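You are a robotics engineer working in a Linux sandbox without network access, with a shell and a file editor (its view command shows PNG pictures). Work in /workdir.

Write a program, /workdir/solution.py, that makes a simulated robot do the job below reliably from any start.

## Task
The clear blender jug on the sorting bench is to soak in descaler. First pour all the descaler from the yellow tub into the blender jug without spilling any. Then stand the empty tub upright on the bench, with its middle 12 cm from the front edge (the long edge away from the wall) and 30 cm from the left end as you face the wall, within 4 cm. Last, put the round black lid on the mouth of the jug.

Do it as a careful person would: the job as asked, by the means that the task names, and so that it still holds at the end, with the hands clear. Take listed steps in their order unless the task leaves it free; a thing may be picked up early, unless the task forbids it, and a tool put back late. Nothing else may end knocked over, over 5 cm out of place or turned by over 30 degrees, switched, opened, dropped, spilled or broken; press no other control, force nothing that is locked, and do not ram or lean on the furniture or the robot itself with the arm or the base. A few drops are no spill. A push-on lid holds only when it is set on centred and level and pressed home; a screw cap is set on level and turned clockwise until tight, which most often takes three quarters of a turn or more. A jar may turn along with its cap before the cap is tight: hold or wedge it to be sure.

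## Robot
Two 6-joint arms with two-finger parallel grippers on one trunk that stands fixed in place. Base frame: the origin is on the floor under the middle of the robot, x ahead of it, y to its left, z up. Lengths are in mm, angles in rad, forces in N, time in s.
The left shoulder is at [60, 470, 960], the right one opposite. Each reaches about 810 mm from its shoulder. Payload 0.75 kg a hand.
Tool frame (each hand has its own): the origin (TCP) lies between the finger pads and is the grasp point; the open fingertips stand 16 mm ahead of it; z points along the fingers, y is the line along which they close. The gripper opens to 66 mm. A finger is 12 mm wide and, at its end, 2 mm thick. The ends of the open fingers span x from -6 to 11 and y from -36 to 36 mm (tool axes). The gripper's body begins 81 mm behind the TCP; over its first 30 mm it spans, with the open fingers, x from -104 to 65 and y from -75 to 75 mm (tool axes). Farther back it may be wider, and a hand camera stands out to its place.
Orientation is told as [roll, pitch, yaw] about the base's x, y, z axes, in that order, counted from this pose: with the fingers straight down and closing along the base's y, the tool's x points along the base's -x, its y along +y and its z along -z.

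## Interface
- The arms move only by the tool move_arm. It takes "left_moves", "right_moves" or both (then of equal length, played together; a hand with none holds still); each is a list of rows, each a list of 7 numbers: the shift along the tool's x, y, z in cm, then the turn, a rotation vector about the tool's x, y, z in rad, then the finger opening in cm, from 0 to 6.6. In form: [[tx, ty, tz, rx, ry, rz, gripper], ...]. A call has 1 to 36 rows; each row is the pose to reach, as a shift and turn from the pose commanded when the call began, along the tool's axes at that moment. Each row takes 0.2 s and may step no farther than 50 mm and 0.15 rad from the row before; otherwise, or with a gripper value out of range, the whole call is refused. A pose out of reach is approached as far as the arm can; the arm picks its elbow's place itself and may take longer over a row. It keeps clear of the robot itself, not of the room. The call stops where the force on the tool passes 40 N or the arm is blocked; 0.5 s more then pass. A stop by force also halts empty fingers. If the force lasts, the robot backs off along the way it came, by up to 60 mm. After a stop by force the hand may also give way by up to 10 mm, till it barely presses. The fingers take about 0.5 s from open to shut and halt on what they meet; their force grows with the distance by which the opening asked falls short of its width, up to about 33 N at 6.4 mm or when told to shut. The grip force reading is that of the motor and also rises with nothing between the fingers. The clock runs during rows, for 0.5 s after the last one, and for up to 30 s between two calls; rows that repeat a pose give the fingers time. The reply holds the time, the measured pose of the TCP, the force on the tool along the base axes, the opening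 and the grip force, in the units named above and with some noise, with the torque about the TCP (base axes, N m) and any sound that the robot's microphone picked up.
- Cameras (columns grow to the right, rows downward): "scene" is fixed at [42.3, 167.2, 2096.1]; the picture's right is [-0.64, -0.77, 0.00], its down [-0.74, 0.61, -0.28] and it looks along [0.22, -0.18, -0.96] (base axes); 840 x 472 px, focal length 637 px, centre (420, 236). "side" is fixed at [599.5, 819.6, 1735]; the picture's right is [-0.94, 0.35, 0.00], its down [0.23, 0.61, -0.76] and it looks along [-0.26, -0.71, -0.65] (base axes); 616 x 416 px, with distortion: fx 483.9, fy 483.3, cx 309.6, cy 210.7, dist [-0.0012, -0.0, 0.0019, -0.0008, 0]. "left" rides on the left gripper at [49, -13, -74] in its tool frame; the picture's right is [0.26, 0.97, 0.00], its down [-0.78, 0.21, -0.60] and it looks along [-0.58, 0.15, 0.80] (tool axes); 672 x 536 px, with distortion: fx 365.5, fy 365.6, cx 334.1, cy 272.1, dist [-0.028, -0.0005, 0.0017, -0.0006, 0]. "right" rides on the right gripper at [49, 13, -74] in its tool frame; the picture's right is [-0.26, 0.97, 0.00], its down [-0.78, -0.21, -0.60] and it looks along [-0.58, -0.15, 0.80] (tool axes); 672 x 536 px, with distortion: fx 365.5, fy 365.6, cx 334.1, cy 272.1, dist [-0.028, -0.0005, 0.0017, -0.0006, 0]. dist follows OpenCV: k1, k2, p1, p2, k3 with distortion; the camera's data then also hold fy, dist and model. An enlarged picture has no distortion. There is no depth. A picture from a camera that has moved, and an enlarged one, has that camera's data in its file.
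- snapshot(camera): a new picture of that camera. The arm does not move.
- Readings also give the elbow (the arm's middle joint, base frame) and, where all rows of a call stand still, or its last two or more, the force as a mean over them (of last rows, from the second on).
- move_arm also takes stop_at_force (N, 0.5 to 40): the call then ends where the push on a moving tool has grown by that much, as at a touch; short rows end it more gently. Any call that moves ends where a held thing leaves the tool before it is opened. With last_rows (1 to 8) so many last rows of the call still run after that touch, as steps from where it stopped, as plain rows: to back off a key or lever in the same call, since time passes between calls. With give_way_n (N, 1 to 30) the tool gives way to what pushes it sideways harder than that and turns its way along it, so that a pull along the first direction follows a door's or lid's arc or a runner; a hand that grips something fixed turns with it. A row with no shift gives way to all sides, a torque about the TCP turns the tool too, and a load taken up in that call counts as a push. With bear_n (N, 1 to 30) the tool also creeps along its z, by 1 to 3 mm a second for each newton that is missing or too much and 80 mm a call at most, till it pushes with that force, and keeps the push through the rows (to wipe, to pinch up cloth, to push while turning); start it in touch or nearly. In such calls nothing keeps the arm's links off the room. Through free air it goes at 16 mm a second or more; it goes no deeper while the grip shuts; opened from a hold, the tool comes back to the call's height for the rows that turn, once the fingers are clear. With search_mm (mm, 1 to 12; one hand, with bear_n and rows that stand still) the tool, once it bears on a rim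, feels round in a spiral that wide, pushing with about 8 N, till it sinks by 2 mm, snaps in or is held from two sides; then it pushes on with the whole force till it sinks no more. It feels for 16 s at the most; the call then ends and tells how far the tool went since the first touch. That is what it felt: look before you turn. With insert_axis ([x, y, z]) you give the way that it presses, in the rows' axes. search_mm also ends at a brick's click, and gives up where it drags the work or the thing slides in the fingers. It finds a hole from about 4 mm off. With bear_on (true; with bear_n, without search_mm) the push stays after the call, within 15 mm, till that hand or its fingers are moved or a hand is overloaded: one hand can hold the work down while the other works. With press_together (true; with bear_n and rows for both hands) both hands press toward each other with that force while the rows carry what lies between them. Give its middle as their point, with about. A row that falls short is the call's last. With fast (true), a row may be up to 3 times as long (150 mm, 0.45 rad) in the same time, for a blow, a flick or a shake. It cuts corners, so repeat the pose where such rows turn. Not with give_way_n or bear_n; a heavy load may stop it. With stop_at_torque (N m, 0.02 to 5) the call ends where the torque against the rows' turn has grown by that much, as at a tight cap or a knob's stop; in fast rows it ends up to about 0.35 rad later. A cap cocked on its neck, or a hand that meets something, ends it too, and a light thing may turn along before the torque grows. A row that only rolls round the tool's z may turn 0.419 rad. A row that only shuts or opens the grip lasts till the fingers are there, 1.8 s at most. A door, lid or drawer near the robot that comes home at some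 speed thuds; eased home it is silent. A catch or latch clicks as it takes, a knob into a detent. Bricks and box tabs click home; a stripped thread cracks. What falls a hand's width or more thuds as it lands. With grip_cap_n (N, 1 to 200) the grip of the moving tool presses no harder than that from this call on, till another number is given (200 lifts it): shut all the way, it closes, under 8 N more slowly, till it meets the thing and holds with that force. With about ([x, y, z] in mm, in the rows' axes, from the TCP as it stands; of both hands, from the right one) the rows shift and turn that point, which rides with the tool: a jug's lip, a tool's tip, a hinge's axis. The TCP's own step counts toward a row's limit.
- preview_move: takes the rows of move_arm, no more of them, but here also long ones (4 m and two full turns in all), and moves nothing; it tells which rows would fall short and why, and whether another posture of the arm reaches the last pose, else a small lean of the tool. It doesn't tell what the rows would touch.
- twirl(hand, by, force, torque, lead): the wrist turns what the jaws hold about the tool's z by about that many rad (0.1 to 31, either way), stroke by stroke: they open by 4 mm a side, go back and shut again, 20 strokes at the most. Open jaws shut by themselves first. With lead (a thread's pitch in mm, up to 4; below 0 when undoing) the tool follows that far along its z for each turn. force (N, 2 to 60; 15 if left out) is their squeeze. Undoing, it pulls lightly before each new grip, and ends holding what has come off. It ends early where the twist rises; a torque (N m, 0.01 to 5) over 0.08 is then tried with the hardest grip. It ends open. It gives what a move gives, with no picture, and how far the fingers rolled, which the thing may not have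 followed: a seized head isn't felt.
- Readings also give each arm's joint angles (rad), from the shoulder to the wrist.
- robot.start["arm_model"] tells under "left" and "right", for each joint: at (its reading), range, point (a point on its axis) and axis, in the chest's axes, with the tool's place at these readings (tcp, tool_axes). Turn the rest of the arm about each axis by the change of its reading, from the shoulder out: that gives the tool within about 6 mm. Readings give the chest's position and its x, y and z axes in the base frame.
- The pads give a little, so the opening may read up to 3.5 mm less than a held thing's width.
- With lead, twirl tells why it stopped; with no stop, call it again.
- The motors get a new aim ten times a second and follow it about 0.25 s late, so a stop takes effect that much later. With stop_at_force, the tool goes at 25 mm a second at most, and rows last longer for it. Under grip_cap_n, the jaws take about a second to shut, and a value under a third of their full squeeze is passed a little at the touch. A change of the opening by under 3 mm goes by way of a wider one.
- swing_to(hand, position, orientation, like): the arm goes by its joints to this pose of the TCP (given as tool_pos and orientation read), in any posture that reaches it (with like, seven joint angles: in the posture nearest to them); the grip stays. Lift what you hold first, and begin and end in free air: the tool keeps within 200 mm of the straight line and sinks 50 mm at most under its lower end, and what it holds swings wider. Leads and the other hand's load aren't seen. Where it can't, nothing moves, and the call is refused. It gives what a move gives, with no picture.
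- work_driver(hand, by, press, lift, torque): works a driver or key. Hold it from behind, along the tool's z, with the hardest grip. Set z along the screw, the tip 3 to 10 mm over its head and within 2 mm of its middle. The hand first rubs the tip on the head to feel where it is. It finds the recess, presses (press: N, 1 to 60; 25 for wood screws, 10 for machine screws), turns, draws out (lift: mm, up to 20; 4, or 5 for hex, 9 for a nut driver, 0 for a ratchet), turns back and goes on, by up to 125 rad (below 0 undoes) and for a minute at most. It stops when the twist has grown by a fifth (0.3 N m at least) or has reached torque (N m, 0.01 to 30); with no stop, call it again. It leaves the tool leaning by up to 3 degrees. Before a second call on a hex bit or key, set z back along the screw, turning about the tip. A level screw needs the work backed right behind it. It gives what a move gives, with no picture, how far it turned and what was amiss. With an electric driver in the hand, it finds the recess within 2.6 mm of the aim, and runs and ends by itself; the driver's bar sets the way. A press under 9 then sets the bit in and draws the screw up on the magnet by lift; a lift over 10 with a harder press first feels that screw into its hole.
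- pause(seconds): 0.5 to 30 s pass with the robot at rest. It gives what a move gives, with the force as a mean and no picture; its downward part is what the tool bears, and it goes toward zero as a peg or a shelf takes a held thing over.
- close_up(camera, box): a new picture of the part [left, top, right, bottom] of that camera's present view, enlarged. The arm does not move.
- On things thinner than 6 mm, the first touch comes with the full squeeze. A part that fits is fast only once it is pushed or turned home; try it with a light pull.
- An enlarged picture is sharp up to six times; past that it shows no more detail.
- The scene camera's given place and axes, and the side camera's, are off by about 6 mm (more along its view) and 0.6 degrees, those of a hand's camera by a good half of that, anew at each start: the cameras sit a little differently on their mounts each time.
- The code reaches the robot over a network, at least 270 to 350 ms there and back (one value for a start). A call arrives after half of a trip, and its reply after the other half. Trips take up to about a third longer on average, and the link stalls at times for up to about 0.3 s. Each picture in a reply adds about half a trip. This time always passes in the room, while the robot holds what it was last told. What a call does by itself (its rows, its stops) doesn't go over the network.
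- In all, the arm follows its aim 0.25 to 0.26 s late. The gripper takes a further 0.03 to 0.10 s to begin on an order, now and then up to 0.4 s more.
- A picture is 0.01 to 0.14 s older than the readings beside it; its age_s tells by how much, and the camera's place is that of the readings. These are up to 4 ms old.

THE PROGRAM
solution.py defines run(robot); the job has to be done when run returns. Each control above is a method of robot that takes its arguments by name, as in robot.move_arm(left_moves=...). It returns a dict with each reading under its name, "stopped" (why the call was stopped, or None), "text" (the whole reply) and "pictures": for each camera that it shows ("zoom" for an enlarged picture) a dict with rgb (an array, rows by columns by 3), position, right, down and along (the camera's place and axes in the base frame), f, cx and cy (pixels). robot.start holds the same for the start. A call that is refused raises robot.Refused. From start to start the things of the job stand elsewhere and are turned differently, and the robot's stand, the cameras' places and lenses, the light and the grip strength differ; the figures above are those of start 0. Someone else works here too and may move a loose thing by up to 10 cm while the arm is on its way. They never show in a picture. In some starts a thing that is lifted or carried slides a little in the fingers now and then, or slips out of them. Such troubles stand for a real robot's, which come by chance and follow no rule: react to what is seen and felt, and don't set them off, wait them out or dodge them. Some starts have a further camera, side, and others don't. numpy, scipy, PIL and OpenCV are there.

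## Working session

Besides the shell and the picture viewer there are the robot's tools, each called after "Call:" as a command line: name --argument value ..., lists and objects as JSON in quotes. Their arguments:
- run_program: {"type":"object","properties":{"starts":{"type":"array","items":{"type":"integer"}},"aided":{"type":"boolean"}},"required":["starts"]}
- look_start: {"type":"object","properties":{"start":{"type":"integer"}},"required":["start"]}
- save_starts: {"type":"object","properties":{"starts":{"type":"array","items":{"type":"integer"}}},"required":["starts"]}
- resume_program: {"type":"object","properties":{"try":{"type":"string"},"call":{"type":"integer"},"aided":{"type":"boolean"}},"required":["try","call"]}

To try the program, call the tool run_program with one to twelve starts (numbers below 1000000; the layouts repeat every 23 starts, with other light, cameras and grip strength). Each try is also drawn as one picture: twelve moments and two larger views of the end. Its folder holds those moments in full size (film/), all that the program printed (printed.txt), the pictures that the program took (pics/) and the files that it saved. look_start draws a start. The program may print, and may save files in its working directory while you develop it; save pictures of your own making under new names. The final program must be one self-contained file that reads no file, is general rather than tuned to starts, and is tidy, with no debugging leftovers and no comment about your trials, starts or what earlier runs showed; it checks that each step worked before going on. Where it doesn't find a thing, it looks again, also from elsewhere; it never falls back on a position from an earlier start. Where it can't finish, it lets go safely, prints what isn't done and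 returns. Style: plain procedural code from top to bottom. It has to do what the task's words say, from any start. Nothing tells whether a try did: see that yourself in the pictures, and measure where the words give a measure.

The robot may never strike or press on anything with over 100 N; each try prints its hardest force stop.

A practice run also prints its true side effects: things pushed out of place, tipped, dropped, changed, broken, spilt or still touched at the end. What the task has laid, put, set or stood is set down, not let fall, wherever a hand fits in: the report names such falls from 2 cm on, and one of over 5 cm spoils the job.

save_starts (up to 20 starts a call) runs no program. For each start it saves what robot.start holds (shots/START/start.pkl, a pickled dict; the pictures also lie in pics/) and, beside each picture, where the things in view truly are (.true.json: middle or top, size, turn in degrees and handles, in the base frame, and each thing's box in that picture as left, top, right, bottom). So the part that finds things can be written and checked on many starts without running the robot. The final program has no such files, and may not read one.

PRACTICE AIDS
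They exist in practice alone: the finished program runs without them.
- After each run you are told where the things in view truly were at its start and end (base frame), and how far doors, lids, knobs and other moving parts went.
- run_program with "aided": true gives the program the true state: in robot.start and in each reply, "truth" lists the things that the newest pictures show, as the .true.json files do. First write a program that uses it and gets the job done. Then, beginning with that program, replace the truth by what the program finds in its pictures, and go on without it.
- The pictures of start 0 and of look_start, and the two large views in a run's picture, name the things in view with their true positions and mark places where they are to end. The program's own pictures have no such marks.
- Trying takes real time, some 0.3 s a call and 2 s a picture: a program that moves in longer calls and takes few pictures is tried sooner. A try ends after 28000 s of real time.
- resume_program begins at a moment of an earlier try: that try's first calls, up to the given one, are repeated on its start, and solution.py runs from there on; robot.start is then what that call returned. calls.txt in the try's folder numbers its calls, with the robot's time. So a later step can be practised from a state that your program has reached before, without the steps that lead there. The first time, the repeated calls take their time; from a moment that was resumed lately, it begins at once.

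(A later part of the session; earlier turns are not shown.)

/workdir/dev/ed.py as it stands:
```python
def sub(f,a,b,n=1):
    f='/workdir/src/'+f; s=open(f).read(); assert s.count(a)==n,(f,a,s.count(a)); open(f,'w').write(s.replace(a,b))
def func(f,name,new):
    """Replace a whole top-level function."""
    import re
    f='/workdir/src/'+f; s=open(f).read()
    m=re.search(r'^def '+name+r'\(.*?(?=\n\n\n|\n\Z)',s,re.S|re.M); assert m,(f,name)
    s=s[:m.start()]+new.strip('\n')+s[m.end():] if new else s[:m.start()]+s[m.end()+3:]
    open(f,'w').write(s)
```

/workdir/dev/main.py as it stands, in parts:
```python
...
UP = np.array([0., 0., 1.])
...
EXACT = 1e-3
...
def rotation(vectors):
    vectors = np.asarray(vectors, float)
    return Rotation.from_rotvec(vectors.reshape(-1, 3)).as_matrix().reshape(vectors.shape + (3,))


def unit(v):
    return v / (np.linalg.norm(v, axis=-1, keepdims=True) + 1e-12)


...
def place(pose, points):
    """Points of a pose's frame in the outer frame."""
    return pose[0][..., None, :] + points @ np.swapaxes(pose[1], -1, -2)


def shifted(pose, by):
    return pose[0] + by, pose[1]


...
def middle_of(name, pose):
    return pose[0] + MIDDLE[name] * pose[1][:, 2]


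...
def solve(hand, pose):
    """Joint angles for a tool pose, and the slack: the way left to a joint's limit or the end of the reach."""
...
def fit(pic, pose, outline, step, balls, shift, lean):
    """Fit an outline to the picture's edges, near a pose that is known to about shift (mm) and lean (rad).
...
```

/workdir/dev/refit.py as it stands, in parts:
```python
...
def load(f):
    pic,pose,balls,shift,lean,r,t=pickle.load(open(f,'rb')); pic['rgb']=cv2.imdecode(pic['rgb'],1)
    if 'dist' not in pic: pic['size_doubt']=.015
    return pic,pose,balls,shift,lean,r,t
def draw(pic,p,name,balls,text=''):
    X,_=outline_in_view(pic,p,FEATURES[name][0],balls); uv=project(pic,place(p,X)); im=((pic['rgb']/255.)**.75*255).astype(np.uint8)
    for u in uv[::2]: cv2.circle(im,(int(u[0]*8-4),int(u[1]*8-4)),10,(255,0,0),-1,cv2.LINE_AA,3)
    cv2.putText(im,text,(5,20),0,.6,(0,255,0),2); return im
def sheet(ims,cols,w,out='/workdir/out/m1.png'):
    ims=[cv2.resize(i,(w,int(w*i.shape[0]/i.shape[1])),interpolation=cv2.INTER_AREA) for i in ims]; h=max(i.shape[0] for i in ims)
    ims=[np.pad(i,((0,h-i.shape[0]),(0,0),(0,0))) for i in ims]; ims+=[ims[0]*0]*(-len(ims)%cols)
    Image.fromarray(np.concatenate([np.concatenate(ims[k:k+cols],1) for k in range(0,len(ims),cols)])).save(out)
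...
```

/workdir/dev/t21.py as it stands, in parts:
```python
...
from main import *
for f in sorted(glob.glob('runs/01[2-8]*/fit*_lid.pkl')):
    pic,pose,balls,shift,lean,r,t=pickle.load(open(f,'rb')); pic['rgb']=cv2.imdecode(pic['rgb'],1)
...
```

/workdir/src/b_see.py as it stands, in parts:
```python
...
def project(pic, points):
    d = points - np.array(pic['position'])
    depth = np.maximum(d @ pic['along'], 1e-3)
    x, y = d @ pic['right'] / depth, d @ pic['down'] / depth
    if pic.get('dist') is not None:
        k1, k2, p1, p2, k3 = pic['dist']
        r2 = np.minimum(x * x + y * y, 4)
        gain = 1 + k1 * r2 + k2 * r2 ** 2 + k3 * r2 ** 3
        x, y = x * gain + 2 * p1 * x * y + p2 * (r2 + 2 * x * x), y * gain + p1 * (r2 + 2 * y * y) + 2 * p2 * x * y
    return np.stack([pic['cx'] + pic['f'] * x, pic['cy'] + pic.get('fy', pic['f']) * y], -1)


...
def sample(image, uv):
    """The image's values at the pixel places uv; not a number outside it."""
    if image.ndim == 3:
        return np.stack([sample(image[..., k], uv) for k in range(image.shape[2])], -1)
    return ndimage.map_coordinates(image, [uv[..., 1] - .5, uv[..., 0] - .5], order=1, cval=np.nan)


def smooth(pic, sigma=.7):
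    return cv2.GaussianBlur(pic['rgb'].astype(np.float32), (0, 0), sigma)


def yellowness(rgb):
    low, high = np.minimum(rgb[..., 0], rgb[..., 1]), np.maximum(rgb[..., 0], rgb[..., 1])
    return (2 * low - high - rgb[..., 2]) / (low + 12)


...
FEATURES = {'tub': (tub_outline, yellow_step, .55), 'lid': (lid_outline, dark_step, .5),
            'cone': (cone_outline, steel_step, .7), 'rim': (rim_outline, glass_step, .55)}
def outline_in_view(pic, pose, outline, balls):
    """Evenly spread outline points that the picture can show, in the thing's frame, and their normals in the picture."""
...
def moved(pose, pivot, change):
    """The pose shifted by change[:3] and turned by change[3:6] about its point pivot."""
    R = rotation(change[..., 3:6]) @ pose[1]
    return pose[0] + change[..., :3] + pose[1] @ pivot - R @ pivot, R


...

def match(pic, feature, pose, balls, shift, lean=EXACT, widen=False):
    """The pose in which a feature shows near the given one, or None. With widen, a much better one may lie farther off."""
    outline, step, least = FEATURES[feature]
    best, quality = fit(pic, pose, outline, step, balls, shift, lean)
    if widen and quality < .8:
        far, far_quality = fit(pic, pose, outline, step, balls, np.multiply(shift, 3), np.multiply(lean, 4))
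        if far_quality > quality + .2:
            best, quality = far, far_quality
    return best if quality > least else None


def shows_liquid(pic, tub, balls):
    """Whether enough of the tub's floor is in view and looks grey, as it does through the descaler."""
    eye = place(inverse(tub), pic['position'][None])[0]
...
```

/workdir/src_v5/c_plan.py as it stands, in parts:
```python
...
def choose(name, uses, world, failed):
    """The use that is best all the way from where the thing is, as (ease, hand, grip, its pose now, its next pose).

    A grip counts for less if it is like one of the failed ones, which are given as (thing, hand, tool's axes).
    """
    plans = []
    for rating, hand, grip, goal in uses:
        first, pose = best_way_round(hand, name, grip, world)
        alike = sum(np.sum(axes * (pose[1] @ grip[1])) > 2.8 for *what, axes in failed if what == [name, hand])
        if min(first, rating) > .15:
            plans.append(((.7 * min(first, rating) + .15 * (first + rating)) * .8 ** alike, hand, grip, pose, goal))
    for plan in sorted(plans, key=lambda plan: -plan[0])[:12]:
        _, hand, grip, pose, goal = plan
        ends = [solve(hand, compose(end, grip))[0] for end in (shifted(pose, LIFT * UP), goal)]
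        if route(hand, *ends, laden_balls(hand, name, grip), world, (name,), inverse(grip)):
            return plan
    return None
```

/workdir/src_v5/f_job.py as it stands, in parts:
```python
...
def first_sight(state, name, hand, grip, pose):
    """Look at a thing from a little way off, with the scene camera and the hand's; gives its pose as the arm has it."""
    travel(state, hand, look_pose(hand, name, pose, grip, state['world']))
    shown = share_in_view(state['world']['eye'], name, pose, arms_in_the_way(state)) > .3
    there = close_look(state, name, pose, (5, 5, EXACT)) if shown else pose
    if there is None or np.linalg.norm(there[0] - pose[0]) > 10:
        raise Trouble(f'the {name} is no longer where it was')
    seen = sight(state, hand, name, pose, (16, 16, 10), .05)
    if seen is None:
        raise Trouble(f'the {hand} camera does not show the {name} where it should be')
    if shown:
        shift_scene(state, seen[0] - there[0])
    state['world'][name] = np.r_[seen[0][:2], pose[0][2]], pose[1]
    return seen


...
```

View /workdir/out/m1.png

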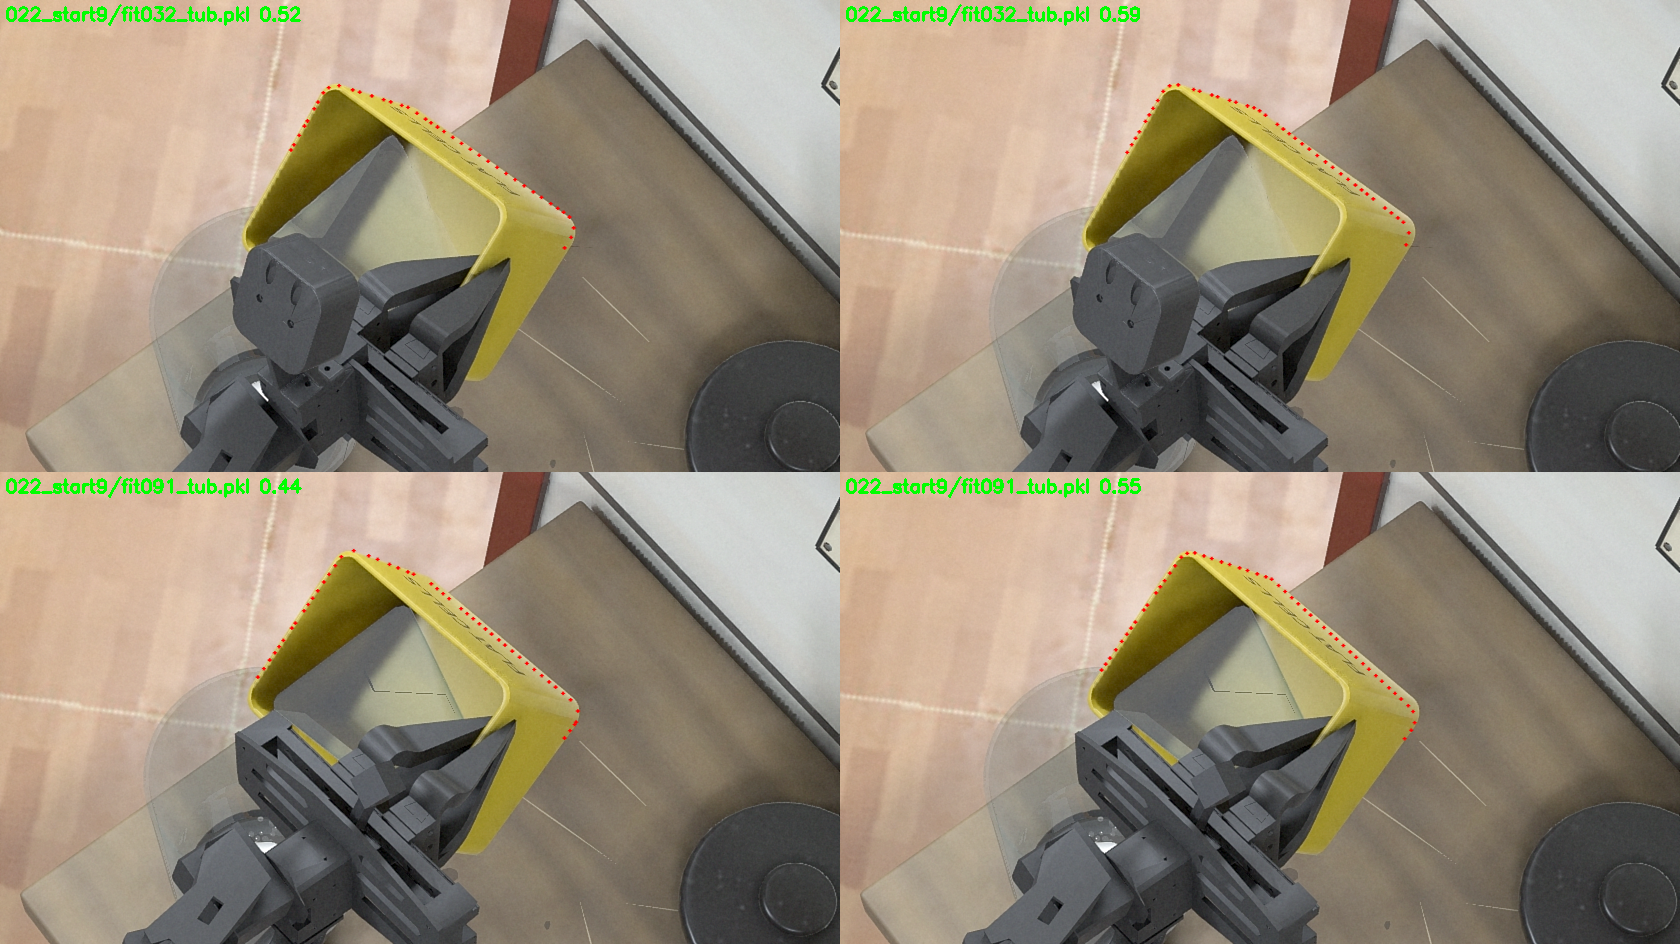

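```bash
cd /workdir; cat > dev/t26.py <<'E'
import sys,random; sys.path.insert(0,'dev')
from refit import *
fs=sorted(glob.glob('runs/018*/fit*_tub.pkl')+glob.glob('runs/02[12]*/fit*_tub.pkl')); D={'scene':[],'hand':[]}
random.seed(1); random.shuffle(fs)
for f in fs:
    r=pickle.load(open(f,'rb')); k='hand' if 'dist' in r[0] else 'scene'
    if (r[5][1]>.3 and r[5][1]<.8) or random.random()<.12: D[k].append(f)
print({k:len(v) for k,v in D.items()})
for lo in eval(sys.argv[1]):
    def st(i,o):
        y=yellowness(i); return np.minimum(y-yellowness(o),.6)*lo[1]*(y>lo[0])
    out=''
    for k in D:
        q=[];q0=[]
        for f in D[k]:
            p,pose,b,s,l,r,t=load(f); q.append(fit(p,pose,tub_outline,st,b,s,l)[1])
            if k=='scene': q0.append(fit(p,shifted(pose,np.array([45,30,0])),tub_outline,st,b,s,l)[1])
        q=np.array(q); out+=f' {k} mean {q.mean():.3f} p10 {np.percentile(q,10):.2f} low {np.sort(q)[:4].round(2)*100}'+(f' wrong {np.sort(q0)[-4:].round(2)*100}' if q0 else '')
    print(lo,out,flush=True)
E
(python3 dev/t26.py "[(.3,4),(.2,4),(.15,4)]" > /tmp/p1.txt &); python3 dev/t26.py "[(.1,4),(0.05,4),(.1,5)]"; sleep 10; cat /tmp/p1.txt
```

```text
{'scene': 43, 'hand': 52}
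(0.1, 4)  scene mean 0.974 p10 0.92 low [62. 82. 91. 91.] wrong [100. 100. 100. 100.] hand mean 0.877 p10 0.73 low [54. 58. 62. 69.]
(0.05, 4)  scene mean 0.972 p10 0.93 low [62. 75. 91. 91.] wrong [100. 100. 100. 100.] hand mean 0.880 p10 0.73 low [57. 58. 64. 69.]
(0.1, 5)  scene mean 0.973 p10 0.91 low [62. 80. 86. 90.] wrong [100. 100. 100. 100.] hand mean 0.904 p10 0.77 low [57. 61. 70. 71.]
{'scene': 43, 'hand': 52}
(0.3, 4)  scene mean 0.940 p10 0.82 low [44. 52. 70. 81.] wrong [100. 100. 100. 100.] hand mean 0.784 p10 0.53 low [41. 44. 45. 47.]
(0.2, 4)  scene mean 0.967 p10 0.87 low [71. 82. 83. 85.] wrong [100. 100. 100. 100.] hand mean 0.859 p10 0.67 low [43. 53. 58. 63.]
(0.15, 4)  scene mean 0.966 p10 0.91 low [60. 74. 85. 89.] wrong [100. 100. 100. 100.] hand mean 0.877 p10 0.69 low [55. 58. 61. 67.]
```

```bash
cd /workdir/dev; python3 - <<'E'
from ed import *
func('b_see.py','yellow_step','''
def yellow_step(inside, outside):
    """How much a change of colour looks like the edge of the tub, which pales where it is seen at a slant."""
    drop = yellowness(inside) - yellowness(outside)
    return np.where(yellowness(inside) > .15, np.minimum(drop, .6), 0) * 5
''')
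E
cd ..; python3 dev/build.py; cat > dev/t27.py <<'E'
import sys; sys.path.insert(0,'dev')
from refit import *
ims=[]
for run in sorted(glob.glob('runs/018*')+glob.glob('runs/02[12]*')):
    fs=[f for f in sorted(glob.glob(run+'/fit*_lid.pkl')) if 'dist' in pickle.load(open(f,'rb'))[0]]
    for f in fs[:2]:
        pic,pose,balls,shift,lean,r,t=load(f); ray=unit(pose[0]-pic['position']); im=draw(pic,r[0],'lid',balls)
        c=project(pic,middle_of('lid',r[0])); h=int(100*365/np.linalg.norm(pose[0]-pic['position'])); im=np.pad(im,((400,400),(400,400),(0,0)))
        im=cv2.resize(im[int(c[1]+400-h*.8):int(c[1]+400+h*.8),int(c[0]+400-h):int(c[0]+400+h)],(300,240),interpolation=cv2.INTER_AREA)
        cv2.putText(im,f"{f[5:-8].replace('_start','/').replace('/fit','/')} {r[1]:.2f} el{np.degrees(np.arcsin(-ray[2])):.0f}",(2,14),0,.45,(0,255,0),1); ims.append(im)
sheet(ims,6,300)
E
python3 dev/t27.py
```

```text
(no output)
```

View /workdir/out/m1.png

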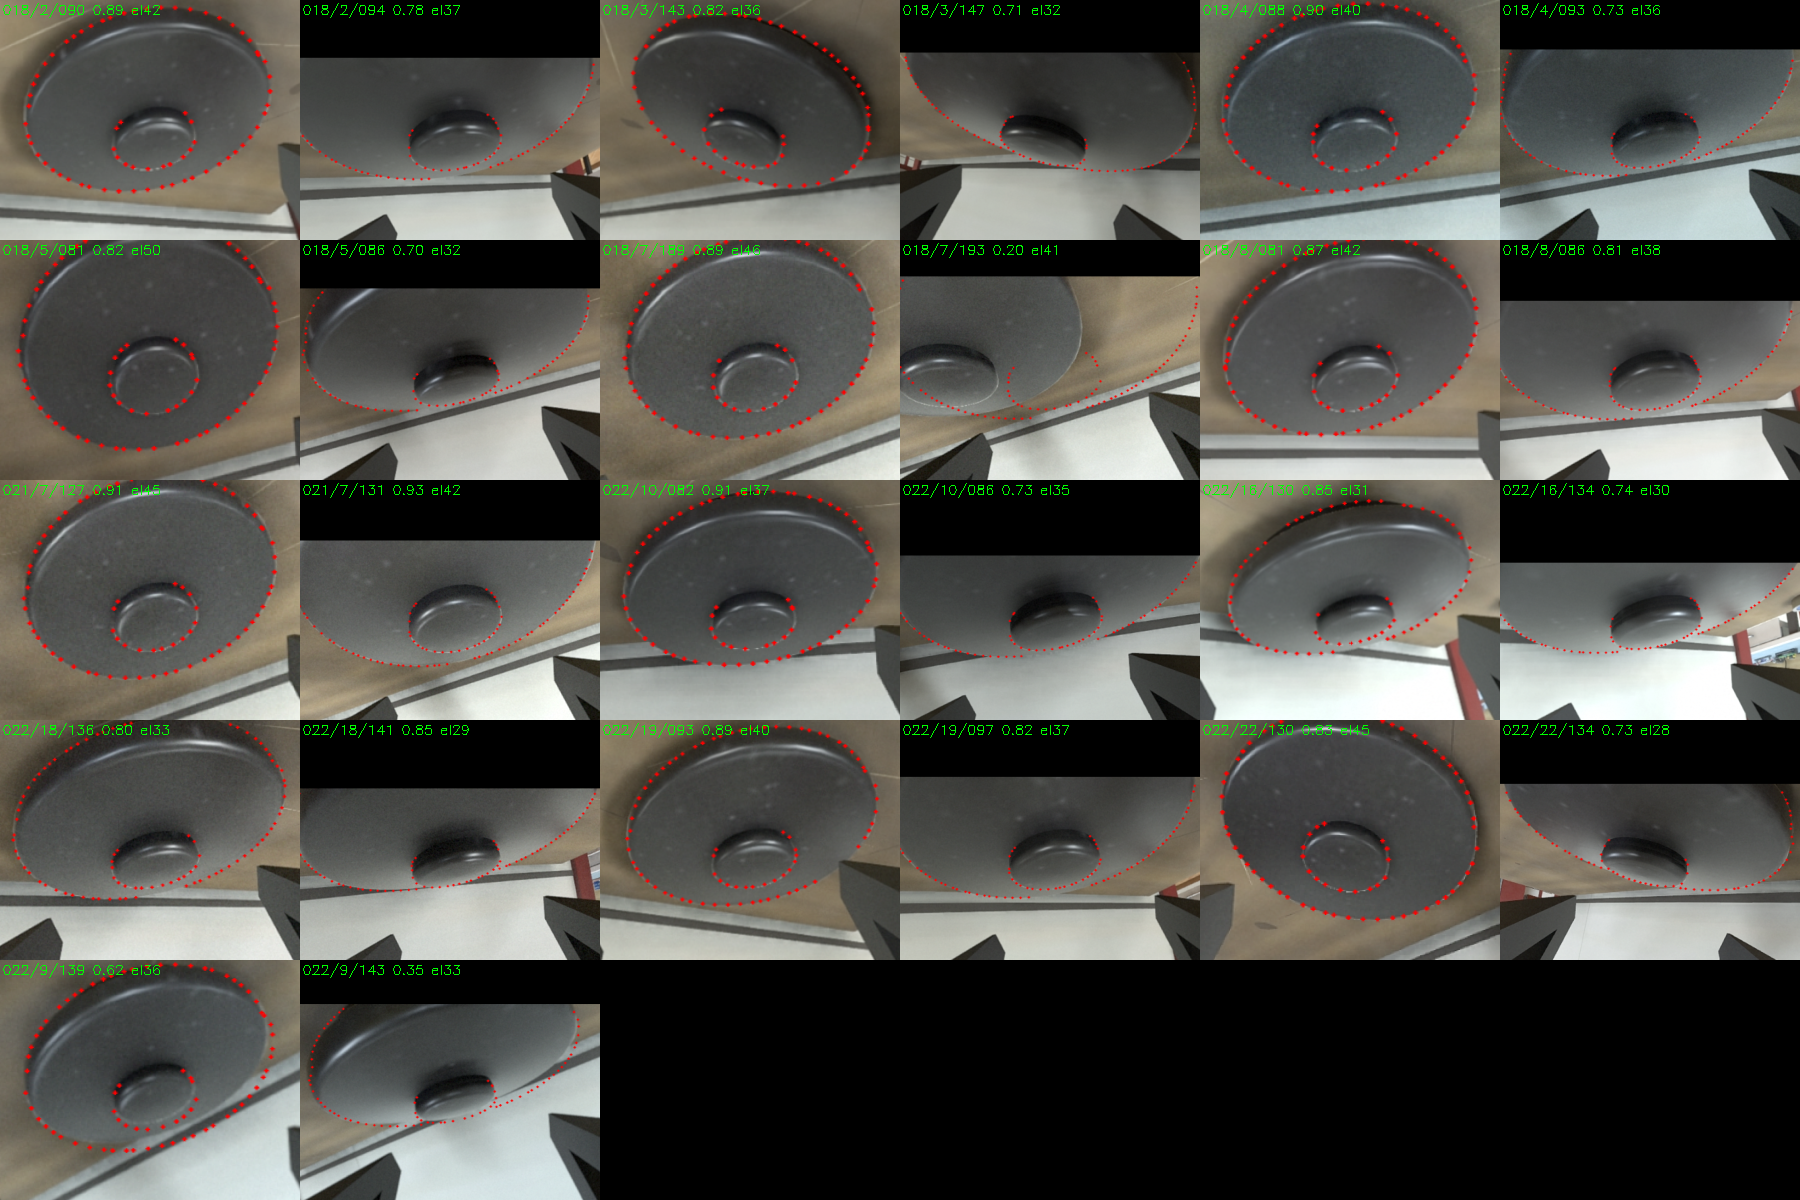

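```bash
cd /workdir; cat > dev/t28.py <<'E'
import sys,time; sys.path.insert(0,'dev')
from refit import *
ims=[]
for f in sys.argv[1:]:
    pic,pose,balls,shift,lean,r,t=load(f); rng=np.random.default_rng(0); R=[]
    p,q=fit(pic,pose,lid_outline,dark_step,balls,shift,lean); print(f,'plain %.2f'%q,p[0]); R.append((q,p))
    t0=time.time(); p2,q2=fit(pic,p,lid_outline,dark_step,balls,np.multiply(shift,.4),lean); print(' again %.2f'%q2,p2[0],time.time()-t0)
    for k in range(10):
        s=shifted(pose,rng.normal(0,shift,3)*.6); p,q=fit(pic,s,lid_outline,dark_step,balls,np.multiply(shift,.4),lean); R.append((q,p))
    R.sort(key=lambda r:-r[0]); print(*['%.2f %s'%(q,p[0]) for q,p in R[:6]],sep='\n'); ims.append(draw(pic,R[0][1],'lid',balls))
sheet(ims,3,600)
E
python3 dev/t28.py runs/022_start9/fit139_lid.pkl runs/022_start9/fit143_lid.pkl runs/022_start9/fit182_lid.pkl
```

```text
runs/022_start9/fit139_lid.pkl plain 0.60 [ 620.2 -189.9  846.9]
 again 0.62 [ 621.  -190.2  846.4] 0.29036450386047363
0.60 [ 620.2 -189.9  846.9]
0.59 [ 619.3 -186.9  854.6]
0.55 [ 623.8 -187.8  850.2]
0.53 [ 622.8 -188.5  850.8]
0.52 [ 621.8 -188.4  853.2]
0.51 [ 614.2 -183.8  854.4]
runs/022_start9/fit143_lid.pkl plain 0.35 [ 625.  -194.3  842.7]
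 again 0.47 [ 626.5 -197.7  846.2] 0.2746896743774414
0.35 [ 625.  -194.3  842.7]
0.27 [ 621.5 -181.8  843.1]
0.26 [ 618.1 -185.   845.3]
0.26 [ 619.6 -180.8  843.8]
0.25 [ 617.9 -185.6  844.9]
0.25 [ 615.3 -184.9  845.2]
runs/022_start9/fit182_lid.pkl plain 0.76 [ 621.4 -193.3  844.9]
 again 0.74 [ 621.2 -193.1  845.1] 0.3367135524749756
0.77 [ 621.  -192.9  845.4]
0.76 [ 621.4 -193.3  844.9]
0.75 [ 621.1 -193.1  845.1]
0.75 [ 621.  -193.   845.4]
0.61 [ 621.  -191.4  848.9]
0.59 [ 620.9 -191.9  847.6]
```

View /workdir/out/m1.png

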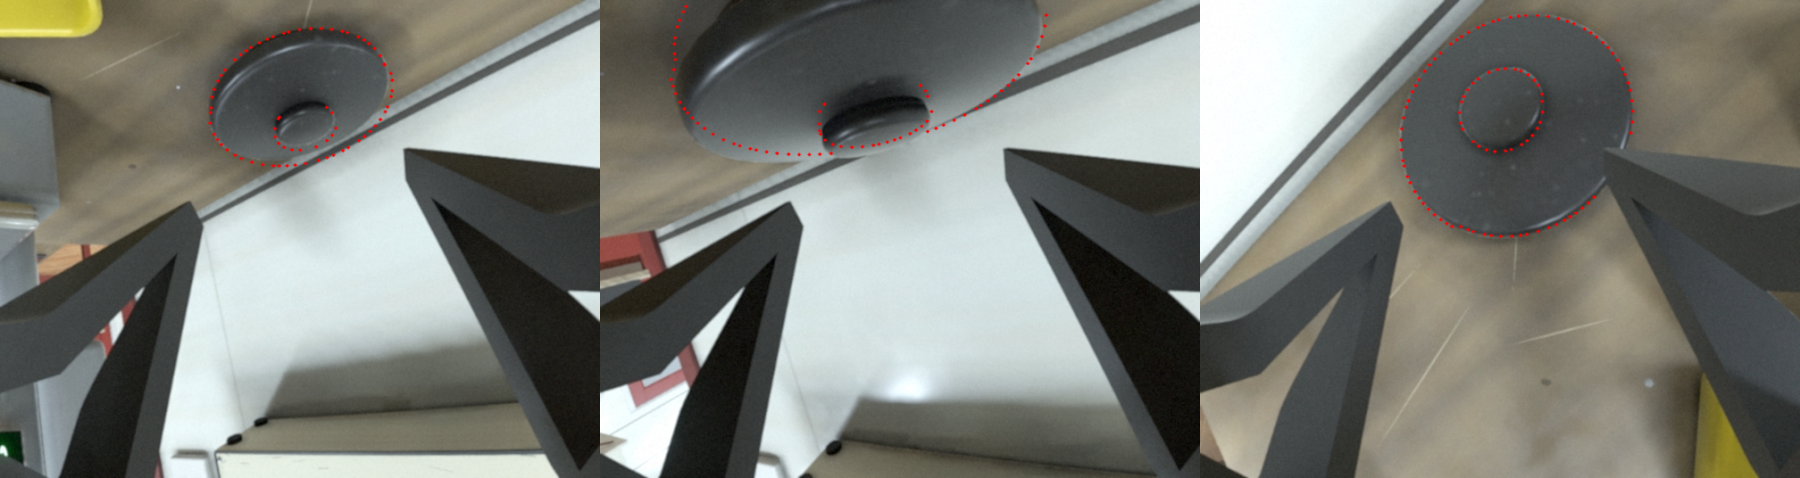

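```bash
cd /workdir; cat > dev/t28.py <<'E'
import sys,time; sys.path.insert(0,'dev')
from refit import *
ims=[]
for f in sys.argv[1:]:
    pic,pose,balls,shift,lean,r,t=load(f); rng=np.random.default_rng(0); R=[]
    for k in range(40):
        if k<20: s=shifted(pose,rng.normal(0,14,3)); s=(s[0],rotation(rng.normal(0,.05,3)*[1,1,0])@s[1])
        else: s=max(R,key=lambda r:r[0])[1]; s=shifted(s,rng.normal(0,3,3))
        p,q=fit(pic,s,lid_outline,dark_step,balls,8 if k<20 else 4,(.04,.04,EXACT)); R.append((q,p))
    R.sort(key=lambda r:-r[0]); print(f,pose[0],*['%.2f %s %s'%(q,p[0],np.degrees(Rotation.from_matrix(p[1]@pose[1].T).as_rotvec())) for q,p in R[:4]],sep='\n'); ims.append(draw(pic,R[0][1],'lid',balls)[:300,100:600]); ims.append(((pic['rgb']/255.)**.75*255).astype(np.uint8)[:300,100:600])
sheet(ims,2,900)
E
python3 dev/t28.py runs/022_start9/fit139_lid.pkl runs/022_start9/fit143_lid.pkl
```

```text
runs/022_start9/fit139_lid.pkl
[ 625.7 -187.3  860. ]
0.85 [ 621.  -192.9  840.6] [-3.8  3.4  0.1]
0.84 [ 620.5 -192.8  840.8] [-3.8  3.7  0.1]
0.83 [ 619.9 -192.5  841.5] [-3.7  3.8  0.1]
0.83 [ 622.1 -193.1  839.8] [-3.9  3.2  0.1]
runs/022_start9/fit143_lid.pkl
[ 618.3 -183.7  843.3]
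0.75 [ 625.  -197.1  847.2] [-1.7  4.8  0.2]
0.75 [ 625.8 -197.7  847. ] [-2.3  4.1  0.2]
0.75 [ 624.9 -197.   847.3] [-1.6  4.9  0.2]
0.75 [ 624.8 -197.   847.3] [-1.4  4.9  0.2]
```

View /workdir/out/m1.png

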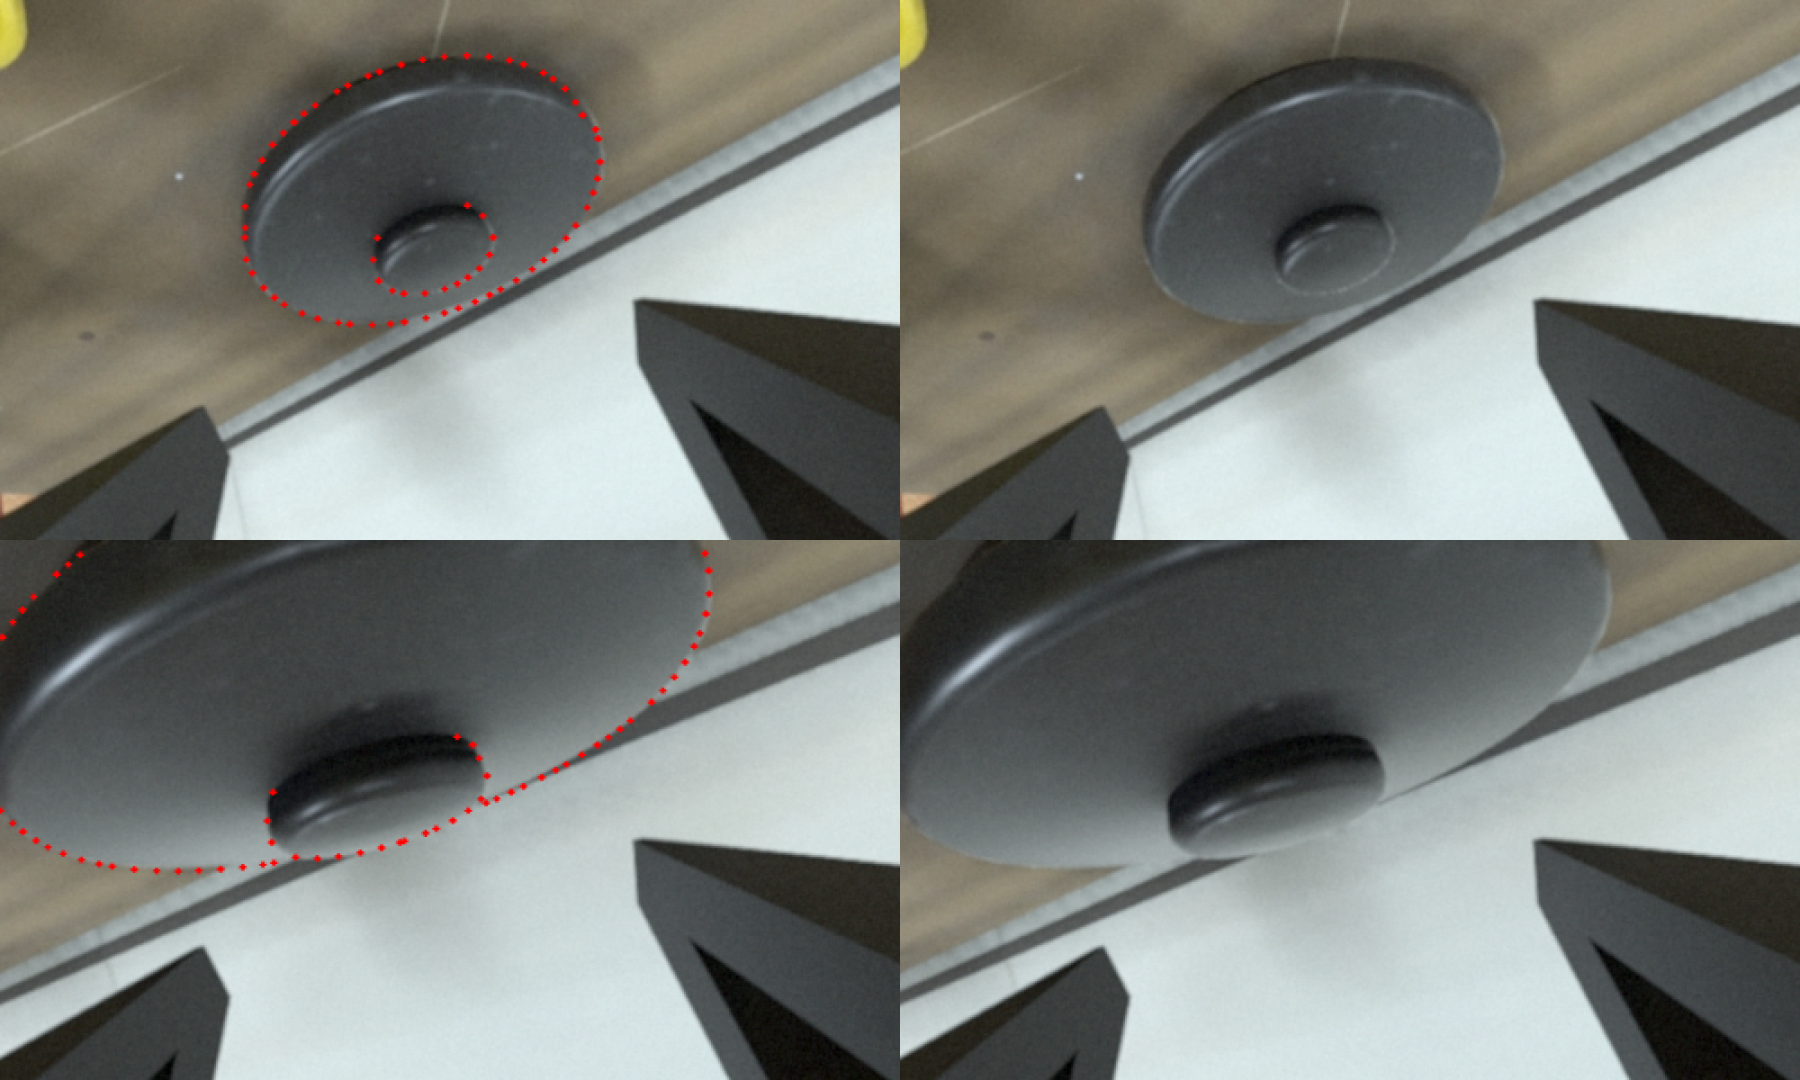

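```bash
cd /workdir; cat > dev/t29.py <<'E'
# gold fits for hand-camera lid pictures
import sys,time; sys.path.insert(0,'dev')
from refit import *
G=[]
runs=sorted(glob.glob('runs/018*')+glob.glob('runs/02[12]*'))[int(sys.argv[1])::2]
for run in runs:
    fs=[f for f in sorted(glob.glob(run+'/fit*_lid.pkl')) if 'dist' in pickle.load(open(f,'rb'))[0]]
    for n,f in enumerate(fs[:2]):
        pic,pose,balls,shift,lean,r,t=load(f); rng=np.random.default_rng(0); R=[(r[1],r[0])]
        for k in range(30 if r[1]<.7 else 8):
            s=max(R,key=lambda r:r[0])[1]; s=shifted(s,rng.normal(0,3,3)); s=(s[0],rotation(rng.normal(0,.03,3)*[1,1,0])@s[1])
            p,q=fit(pic,s,lid_outline,dark_step,balls,5,(.04,.04,EXACT)); R.append((q,p))
        q,p=max(R,key=lambda r:r[0]); print(f[5:],'%.2f>%.2f'%(r[1],q),middle_of('lid',p)-middle_of('lid',r[0]),np.degrees(Rotation.from_matrix(p[1]@r[0][1].T).as_rotvec()),flush=True)
        if q>.65: G.append((f,n,q,p))
pickle.dump(G,open(f'/tmp/gold{sys.argv[1]}.pkl','wb'))
E
(python3 dev/t29.py 0 > /tmp/p1.txt &); python3 dev/t29.py 1; sleep 15; cat /tmp/p1.txt
```

```text
018_start3/fit143_lid.pkl 0.82>0.83 [ 0.3 -0.1  0.1] [ 0.8 -0.5 -0. ]
018_start3/fit147_lid.pkl 0.71>0.72 [-0.1 -0.1  0.1] [ 0.2 -0.3 -0. ]
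018_start5/fit081_lid.pkl 0.82>0.85 [-0.3  0.2  0.4] [-0.3  0.3 -0. ]
018_start5/fit086_lid.pkl 0.70>0.75 [ 0.4  0.3 -0.2] [-0.2 -0.7  0. ]
018_start8/fit081_lid.pkl 0.87>0.89 [ 0.2  0.1 -0.3] [0. 0. 0.]
018_start8/fit086_lid.pkl 0.81>0.81 [0. 0. 0.] [0. 0. 0.]
022_start10/fit082_lid.pkl 0.91>0.92 [-0.1 -0.   0.1] [ 0.2  0.1 -0. ]
022_start10/fit086_lid.pkl 0.73>0.73 [0. 0. 0.] [0. 0. 0.]
022_start18/fit136_lid.pkl 0.80>0.90 [ 0.1  0.2 -0.3] [ 0.2 -0.2 -0. ]
022_start18/fit141_lid.pkl 0.85>0.85 [0. 0. 0.] [0. 0. 0.]
022_start22/fit130_lid.pkl 0.83>0.87 [ 0.2 -0.2 -0.3] [-0.2 -0.   0. ]
022_start22/fit134_lid.pkl 0.73>0.76 [-0.2 -0.   0.2] [ 0.  -0.5 -0. ]
018_start2/fit090_lid.pkl 0.89>0.93 [-0.1 -0.1  0.1] [-0.1 -0.   0. ]
018_start2/fit094_lid.pkl 0.78>0.80 [-0.  -0.1 -0. ] [ 0.1 -0.1 -0. ]
018_start4/fit088_lid.pkl 0.90>0.92 [-0.4 -0.   0.3] [-0.   0.2  0. ]
018_start4/fit093_lid.pkl 0.73>0.75 [-0.1 -0.1 -0. ] [ 0.1 -0.5 -0. ]
018_start7/fit189_lid.pkl 0.89>0.89 [ 0.4  0.1 -0.4] [-0.3 -0.3 -0. ]
018_start7/fit193_lid.pkl 0.20>0.35 [-1.4  4.3 11.4] [ 0.2  3.1 -0. ]
021_start7/fit127_lid.pkl 0.91>0.93 [ 0.2 -0.2 -0.2] [ 0.3 -0.2 -0. ]
021_start7/fit131_lid.pkl 0.93>0.95 [-0.3  0.2  0. ] [-0.2 -0.1  0. ]
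022_start16/fit130_lid.pkl 0.85>0.85 [0. 0. 0.] [0. 0. 0.]
022_start16/fit134_lid.pkl 0.74>0.75 [-0.   0.  -0.1] [ 0.  0. -0.]
022_start19/fit093_lid.pkl 0.89>0.92 [ 0.4  0.5 -0.5] [ 0.1 -0.2 -0. ]
022_start19/fit097_lid.pkl 0.82>0.86 [ 0.  -0.1 -0. ] [ 0.1 -0.  -0. ]
022_start9/fit139_lid.pkl 0.62>0.84 [ 1.4 -2.3 -6. ] [-2.   4.9  0.1]
```

```bash
cd /workdir; cat > dev/t30.py <<'E'
import sys,time; sys.path.insert(0,'dev')
from refit import *
G=pickle.load(open('/tmp/gold0.pkl','rb'))+pickle.load(open('/tmp/gold1.pkl','rb'))
def fit2(pic, pose, outline, step, balls, shift, lean, seed, start, narrow, gaps, floor):
    def pixels(X, change):
        grown = X + change[..., None, 6:] * (X - pivot * UP)
        return project(pic, place(moved(pose, pivot, change), grown))
    spread = np.r_[np.broadcast_to(shift, 3), np.broadcast_to(lean, 3), pic.get('size_doubt', EXACT / 10)]
    X, across = outline_in_view(pic, pose, outline, balls)
    pivot = X.mean(0)
    pixel = np.linalg.norm(place(pose, X) - pic['position'], axis=1).mean() / pic['f']
    rgb, rng = smooth(pic), np.random.default_rng(seed)
    change, scatter = start, np.diag((spread*narrow) ** 2)
    for gap in np.maximum(spread[:2].max() * np.array(gaps) / pixel, 2):
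        X, across = outline_in_view(pic, moved(pose, pivot, change), outline, balls)
        if len(X) < 15: return pose, 0., change
        X, across = X[::1 + len(X) // 80], across[::1 + len(X) // 80]
        tries = rng.multivariate_normal(change, scatter, 1000)
        uv, blurred = pixels(X, tries), smooth(pic, gap / 2)
        score = np.tanh(np.nan_to_num(step(sample(blurred, uv - gap * across), sample(blurred, uv + gap * across))))
        best = tries[np.argsort(.003 * ((tries / spread) ** 2).sum(1) - score.mean(1))[:25]]
        change, scatter = best[:8].mean(0), np.cov(best.T) + np.diag((floor * spread) ** 2)
    for window in (max(3 / pixel, 3), max(1.5 / pixel, 3), 3):
        X, across = outline_in_view(pic, moved(pose, pivot, change), outline, balls)
        if len(X) < 15: return pose, 0., change
        uv, offsets = pixels(X, change), np.arange(-window - 2, window + 2.1, .25)
        colours = sample(rgb, uv[:, None] + offsets[:, None] * across[:, None])
        strength = np.nan_to_num(step(colours[:, :-16], colours[:, 16:]))
        slope = np.nan_to_num(np.linalg.norm(colours[:, 4:-12] - colours[:, 12:-4], axis=-1))
        edge = (np.maximum(strength, 0) * slope).argmax(1)
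        found = strength[np.arange(len(X)), edge] > .3
        target = uv + offsets[8 + edge][:, None] * across
        width = max(1.5, window / 2, .5 / pixel)
        for _ in range(4):
            miss = np.sum((pixels(X, change + np.r_[np.zeros((1, 7)), 1e-4 * np.eye(7)]) - target) * across, -1)
            jacobian = (miss[1:] - miss[0]) / 1e-4
            weighted = jacobian * found / (1 + (miss[0] / width) ** 2) ** 2 / (2 * width) ** 2
            change = change - np.linalg.solve(weighted @ jacobian.T + np.diag(spread ** -2), weighted @ miss[0] + change / spread ** 2)
    return moved(pose, pivot, change), float(np.mean(found & (np.abs(miss[0]) < max(2, 1 / pixel)))), change
G0=[.4,.3,.2,.12,.08]; Z=np.zeros(7)
def A(*a): return fit2(*a,0,Z,1,G0,.04)
def B(*a): return fit2(*a,0,Z,1,[.4,.3,.25,.2,.15,.12,.1,.08,.06,.05],.04)
def multi(narrow,gaps,n,hop):
    def f(*a):
        b=A(*a); rng=np.random.default_rng(0); sp=np.r_[np.broadcast_to(a[5],3),a[6],1e-4]
        for k in range(1,n):
            if b[1]>.8: break
            r=fit2(*a,k,b[2]+hop*sp*rng.normal(size=7),narrow,gaps,.04)
            if r[1]>b[1]: b=r
        return b
    return f
for name in sys.argv[1:]:
    fn=eval(name); rng=np.random.default_rng(1); ok=[[],[]]; t0=time.time(); bad=[]
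    for f,n,q,p in G:
        pic,_,balls,*_=load(f)
        for k in range(6 if 'start9' in f else 2):
            R=rotation(rng.normal(0,.045 if n==0 else .015,3)); e=pic['position']; s=(e+R@(p[0]-e)+rng.normal(0,7 if n==0 else 4,3),rotation(Rotation.from_matrix(R).as_rotvec()*[1,1,0])@p[1])
            l=.06 if n==0 else .02; r=fn(pic,s,lid_outline,dark_step,balls,16 if n==0 else 5,(l,l,EXACT))
            good=np.linalg.norm(middle_of('lid',r[0])-middle_of('lid',p))<2.5; ok[n].append(good)
            if not good: bad.append(f[13:-8].replace('/fit',':')+' %.2f'%r[1])
    print(name,'%d/%d %d/%d'%(sum(ok[0]),len(ok[0]),sum(ok[1]),len(ok[1])),'%.1fs'%((time.time()-t0)/len(ok[0]+ok[1])),*bad,flush=True)
E
(python3 dev/t30.py A B 'multi(1,G0,8,0)' 'multi(.5,[.15,.12,.1,.08,.06],8,0)'  > /tmp/p1.txt &); python3 dev/t30.py 'multi(.3,[.15,.12,.1,.08,.06],8,.4)' 'multi(.5,[.2,.15,.12,.1,.08,.06,.05],8,.5)'; sleep 45; cat /tmp/p1.txt
```

```text
multi(.3,[.15,.12,.1,.08,.06],8,.4) 29/30 27/28 1.4s t8:086 0.24 t18:136 0.47
multi(.5,[.2,.15,.12,.1,.08,.06,.05],8,.5) 30/30 27/28 1.4s t8:086 0.23
A 29/30 27/28 0.4s t8:086 0.20 t18:136 0.47
B 29/30 27/28 0.6s t8:086 0.22 t18:136 0.40
multi(1,G0,8,0) 30/30 27/28 1.2s t8:086 0.23
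multi(.5,[.15,.12,.1,.08,.06],8,0) 30/30 27/28 1.1s t8:086 0.23
```

```bash
cd /workdir/dev; cat > /tmp/e.py <<'E'
from ed import *
func('b_see.py','match','''
def match(pic, feature, pose, balls, shift, lean=EXACT, widen=False):
    """The pose in which a feature shows near the given one, or None. After a poor fit, a better one is sought farther off."""
    outline, step, merit = FEATURES[feature]
    best = None
    for wider in (1, 1.4, 2, 3.5)[:4 if widen else 3]:
        found, quality = fit(pic, pose, outline, step, balls, np.multiply(shift, wider), np.multiply(lean, wider))
        if quality - .08 * (wider - 1) > merit:
            best, merit = found, quality - .08 * (wider - 1)
        if merit > .75:
            break
    return best
''')
sub('f_job.py','(16, 16, 10), .05)','16, .06)')
sub('c_plan.py','* .8 ** alike,','* .8 ** alike ** 2,')
E
PYTHONPATH=. python3 /tmp/e.py; cd ..; python3 dev/build.py
cat > dev/t31.py <<'E'
import sys,time; sys.path.insert(0,'dev')
from refit import *
G=pickle.load(open('/tmp/gold0.pkl','rb'))+pickle.load(open('/tmp/gold1.pkl','rb'))
rng=np.random.default_rng(int(sys.argv[1])); ok=[[],[]]; t0=time.time(); bad=[]
for f,n,q,p in G:
    pic,pose0,balls,*_=load(f)
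    for k in range(12 if 'start9' in f else 4):
        R=rotation(rng.normal(0,.045 if n==0 else .015,3)); e=pic['position']; s=(e+R@(p[0]-e)+rng.normal(0,7 if n==0 else 4,3),rotation(Rotation.from_matrix(R).as_rotvec()*[1,1,0])@p[1])
        if k==0: s=pose0
        l=.06 if n==0 else .02; r=match(pic,'lid',s,balls,16 if n==0 else 5,(l,l,EXACT))
        good=r is not None and np.linalg.norm(middle_of('lid',r)-middle_of('lid',p))<2.5; ok[n].append(good)
        if not good: bad.append(f[13:-8].replace('/fit',':')+f' k{k} '+str(r and middle_of('lid',r)-middle_of('lid',p)))
print('%d/%d %d/%d'%(sum(ok[0]),len(ok[0]),sum(ok[1]),len(ok[1])),'%.1fs'%((time.time()-t0)/len(ok[0]+ok[1])),*bad,sep='\n')
E
(python3 dev/t31.py 1 > /tmp/p1.txt &); python3 dev/t31.py 2; sleep 8; cat /tmp/p1.txt
```

```text
60/60 56/56
0.6s
60/60 56/56
0.7s
```

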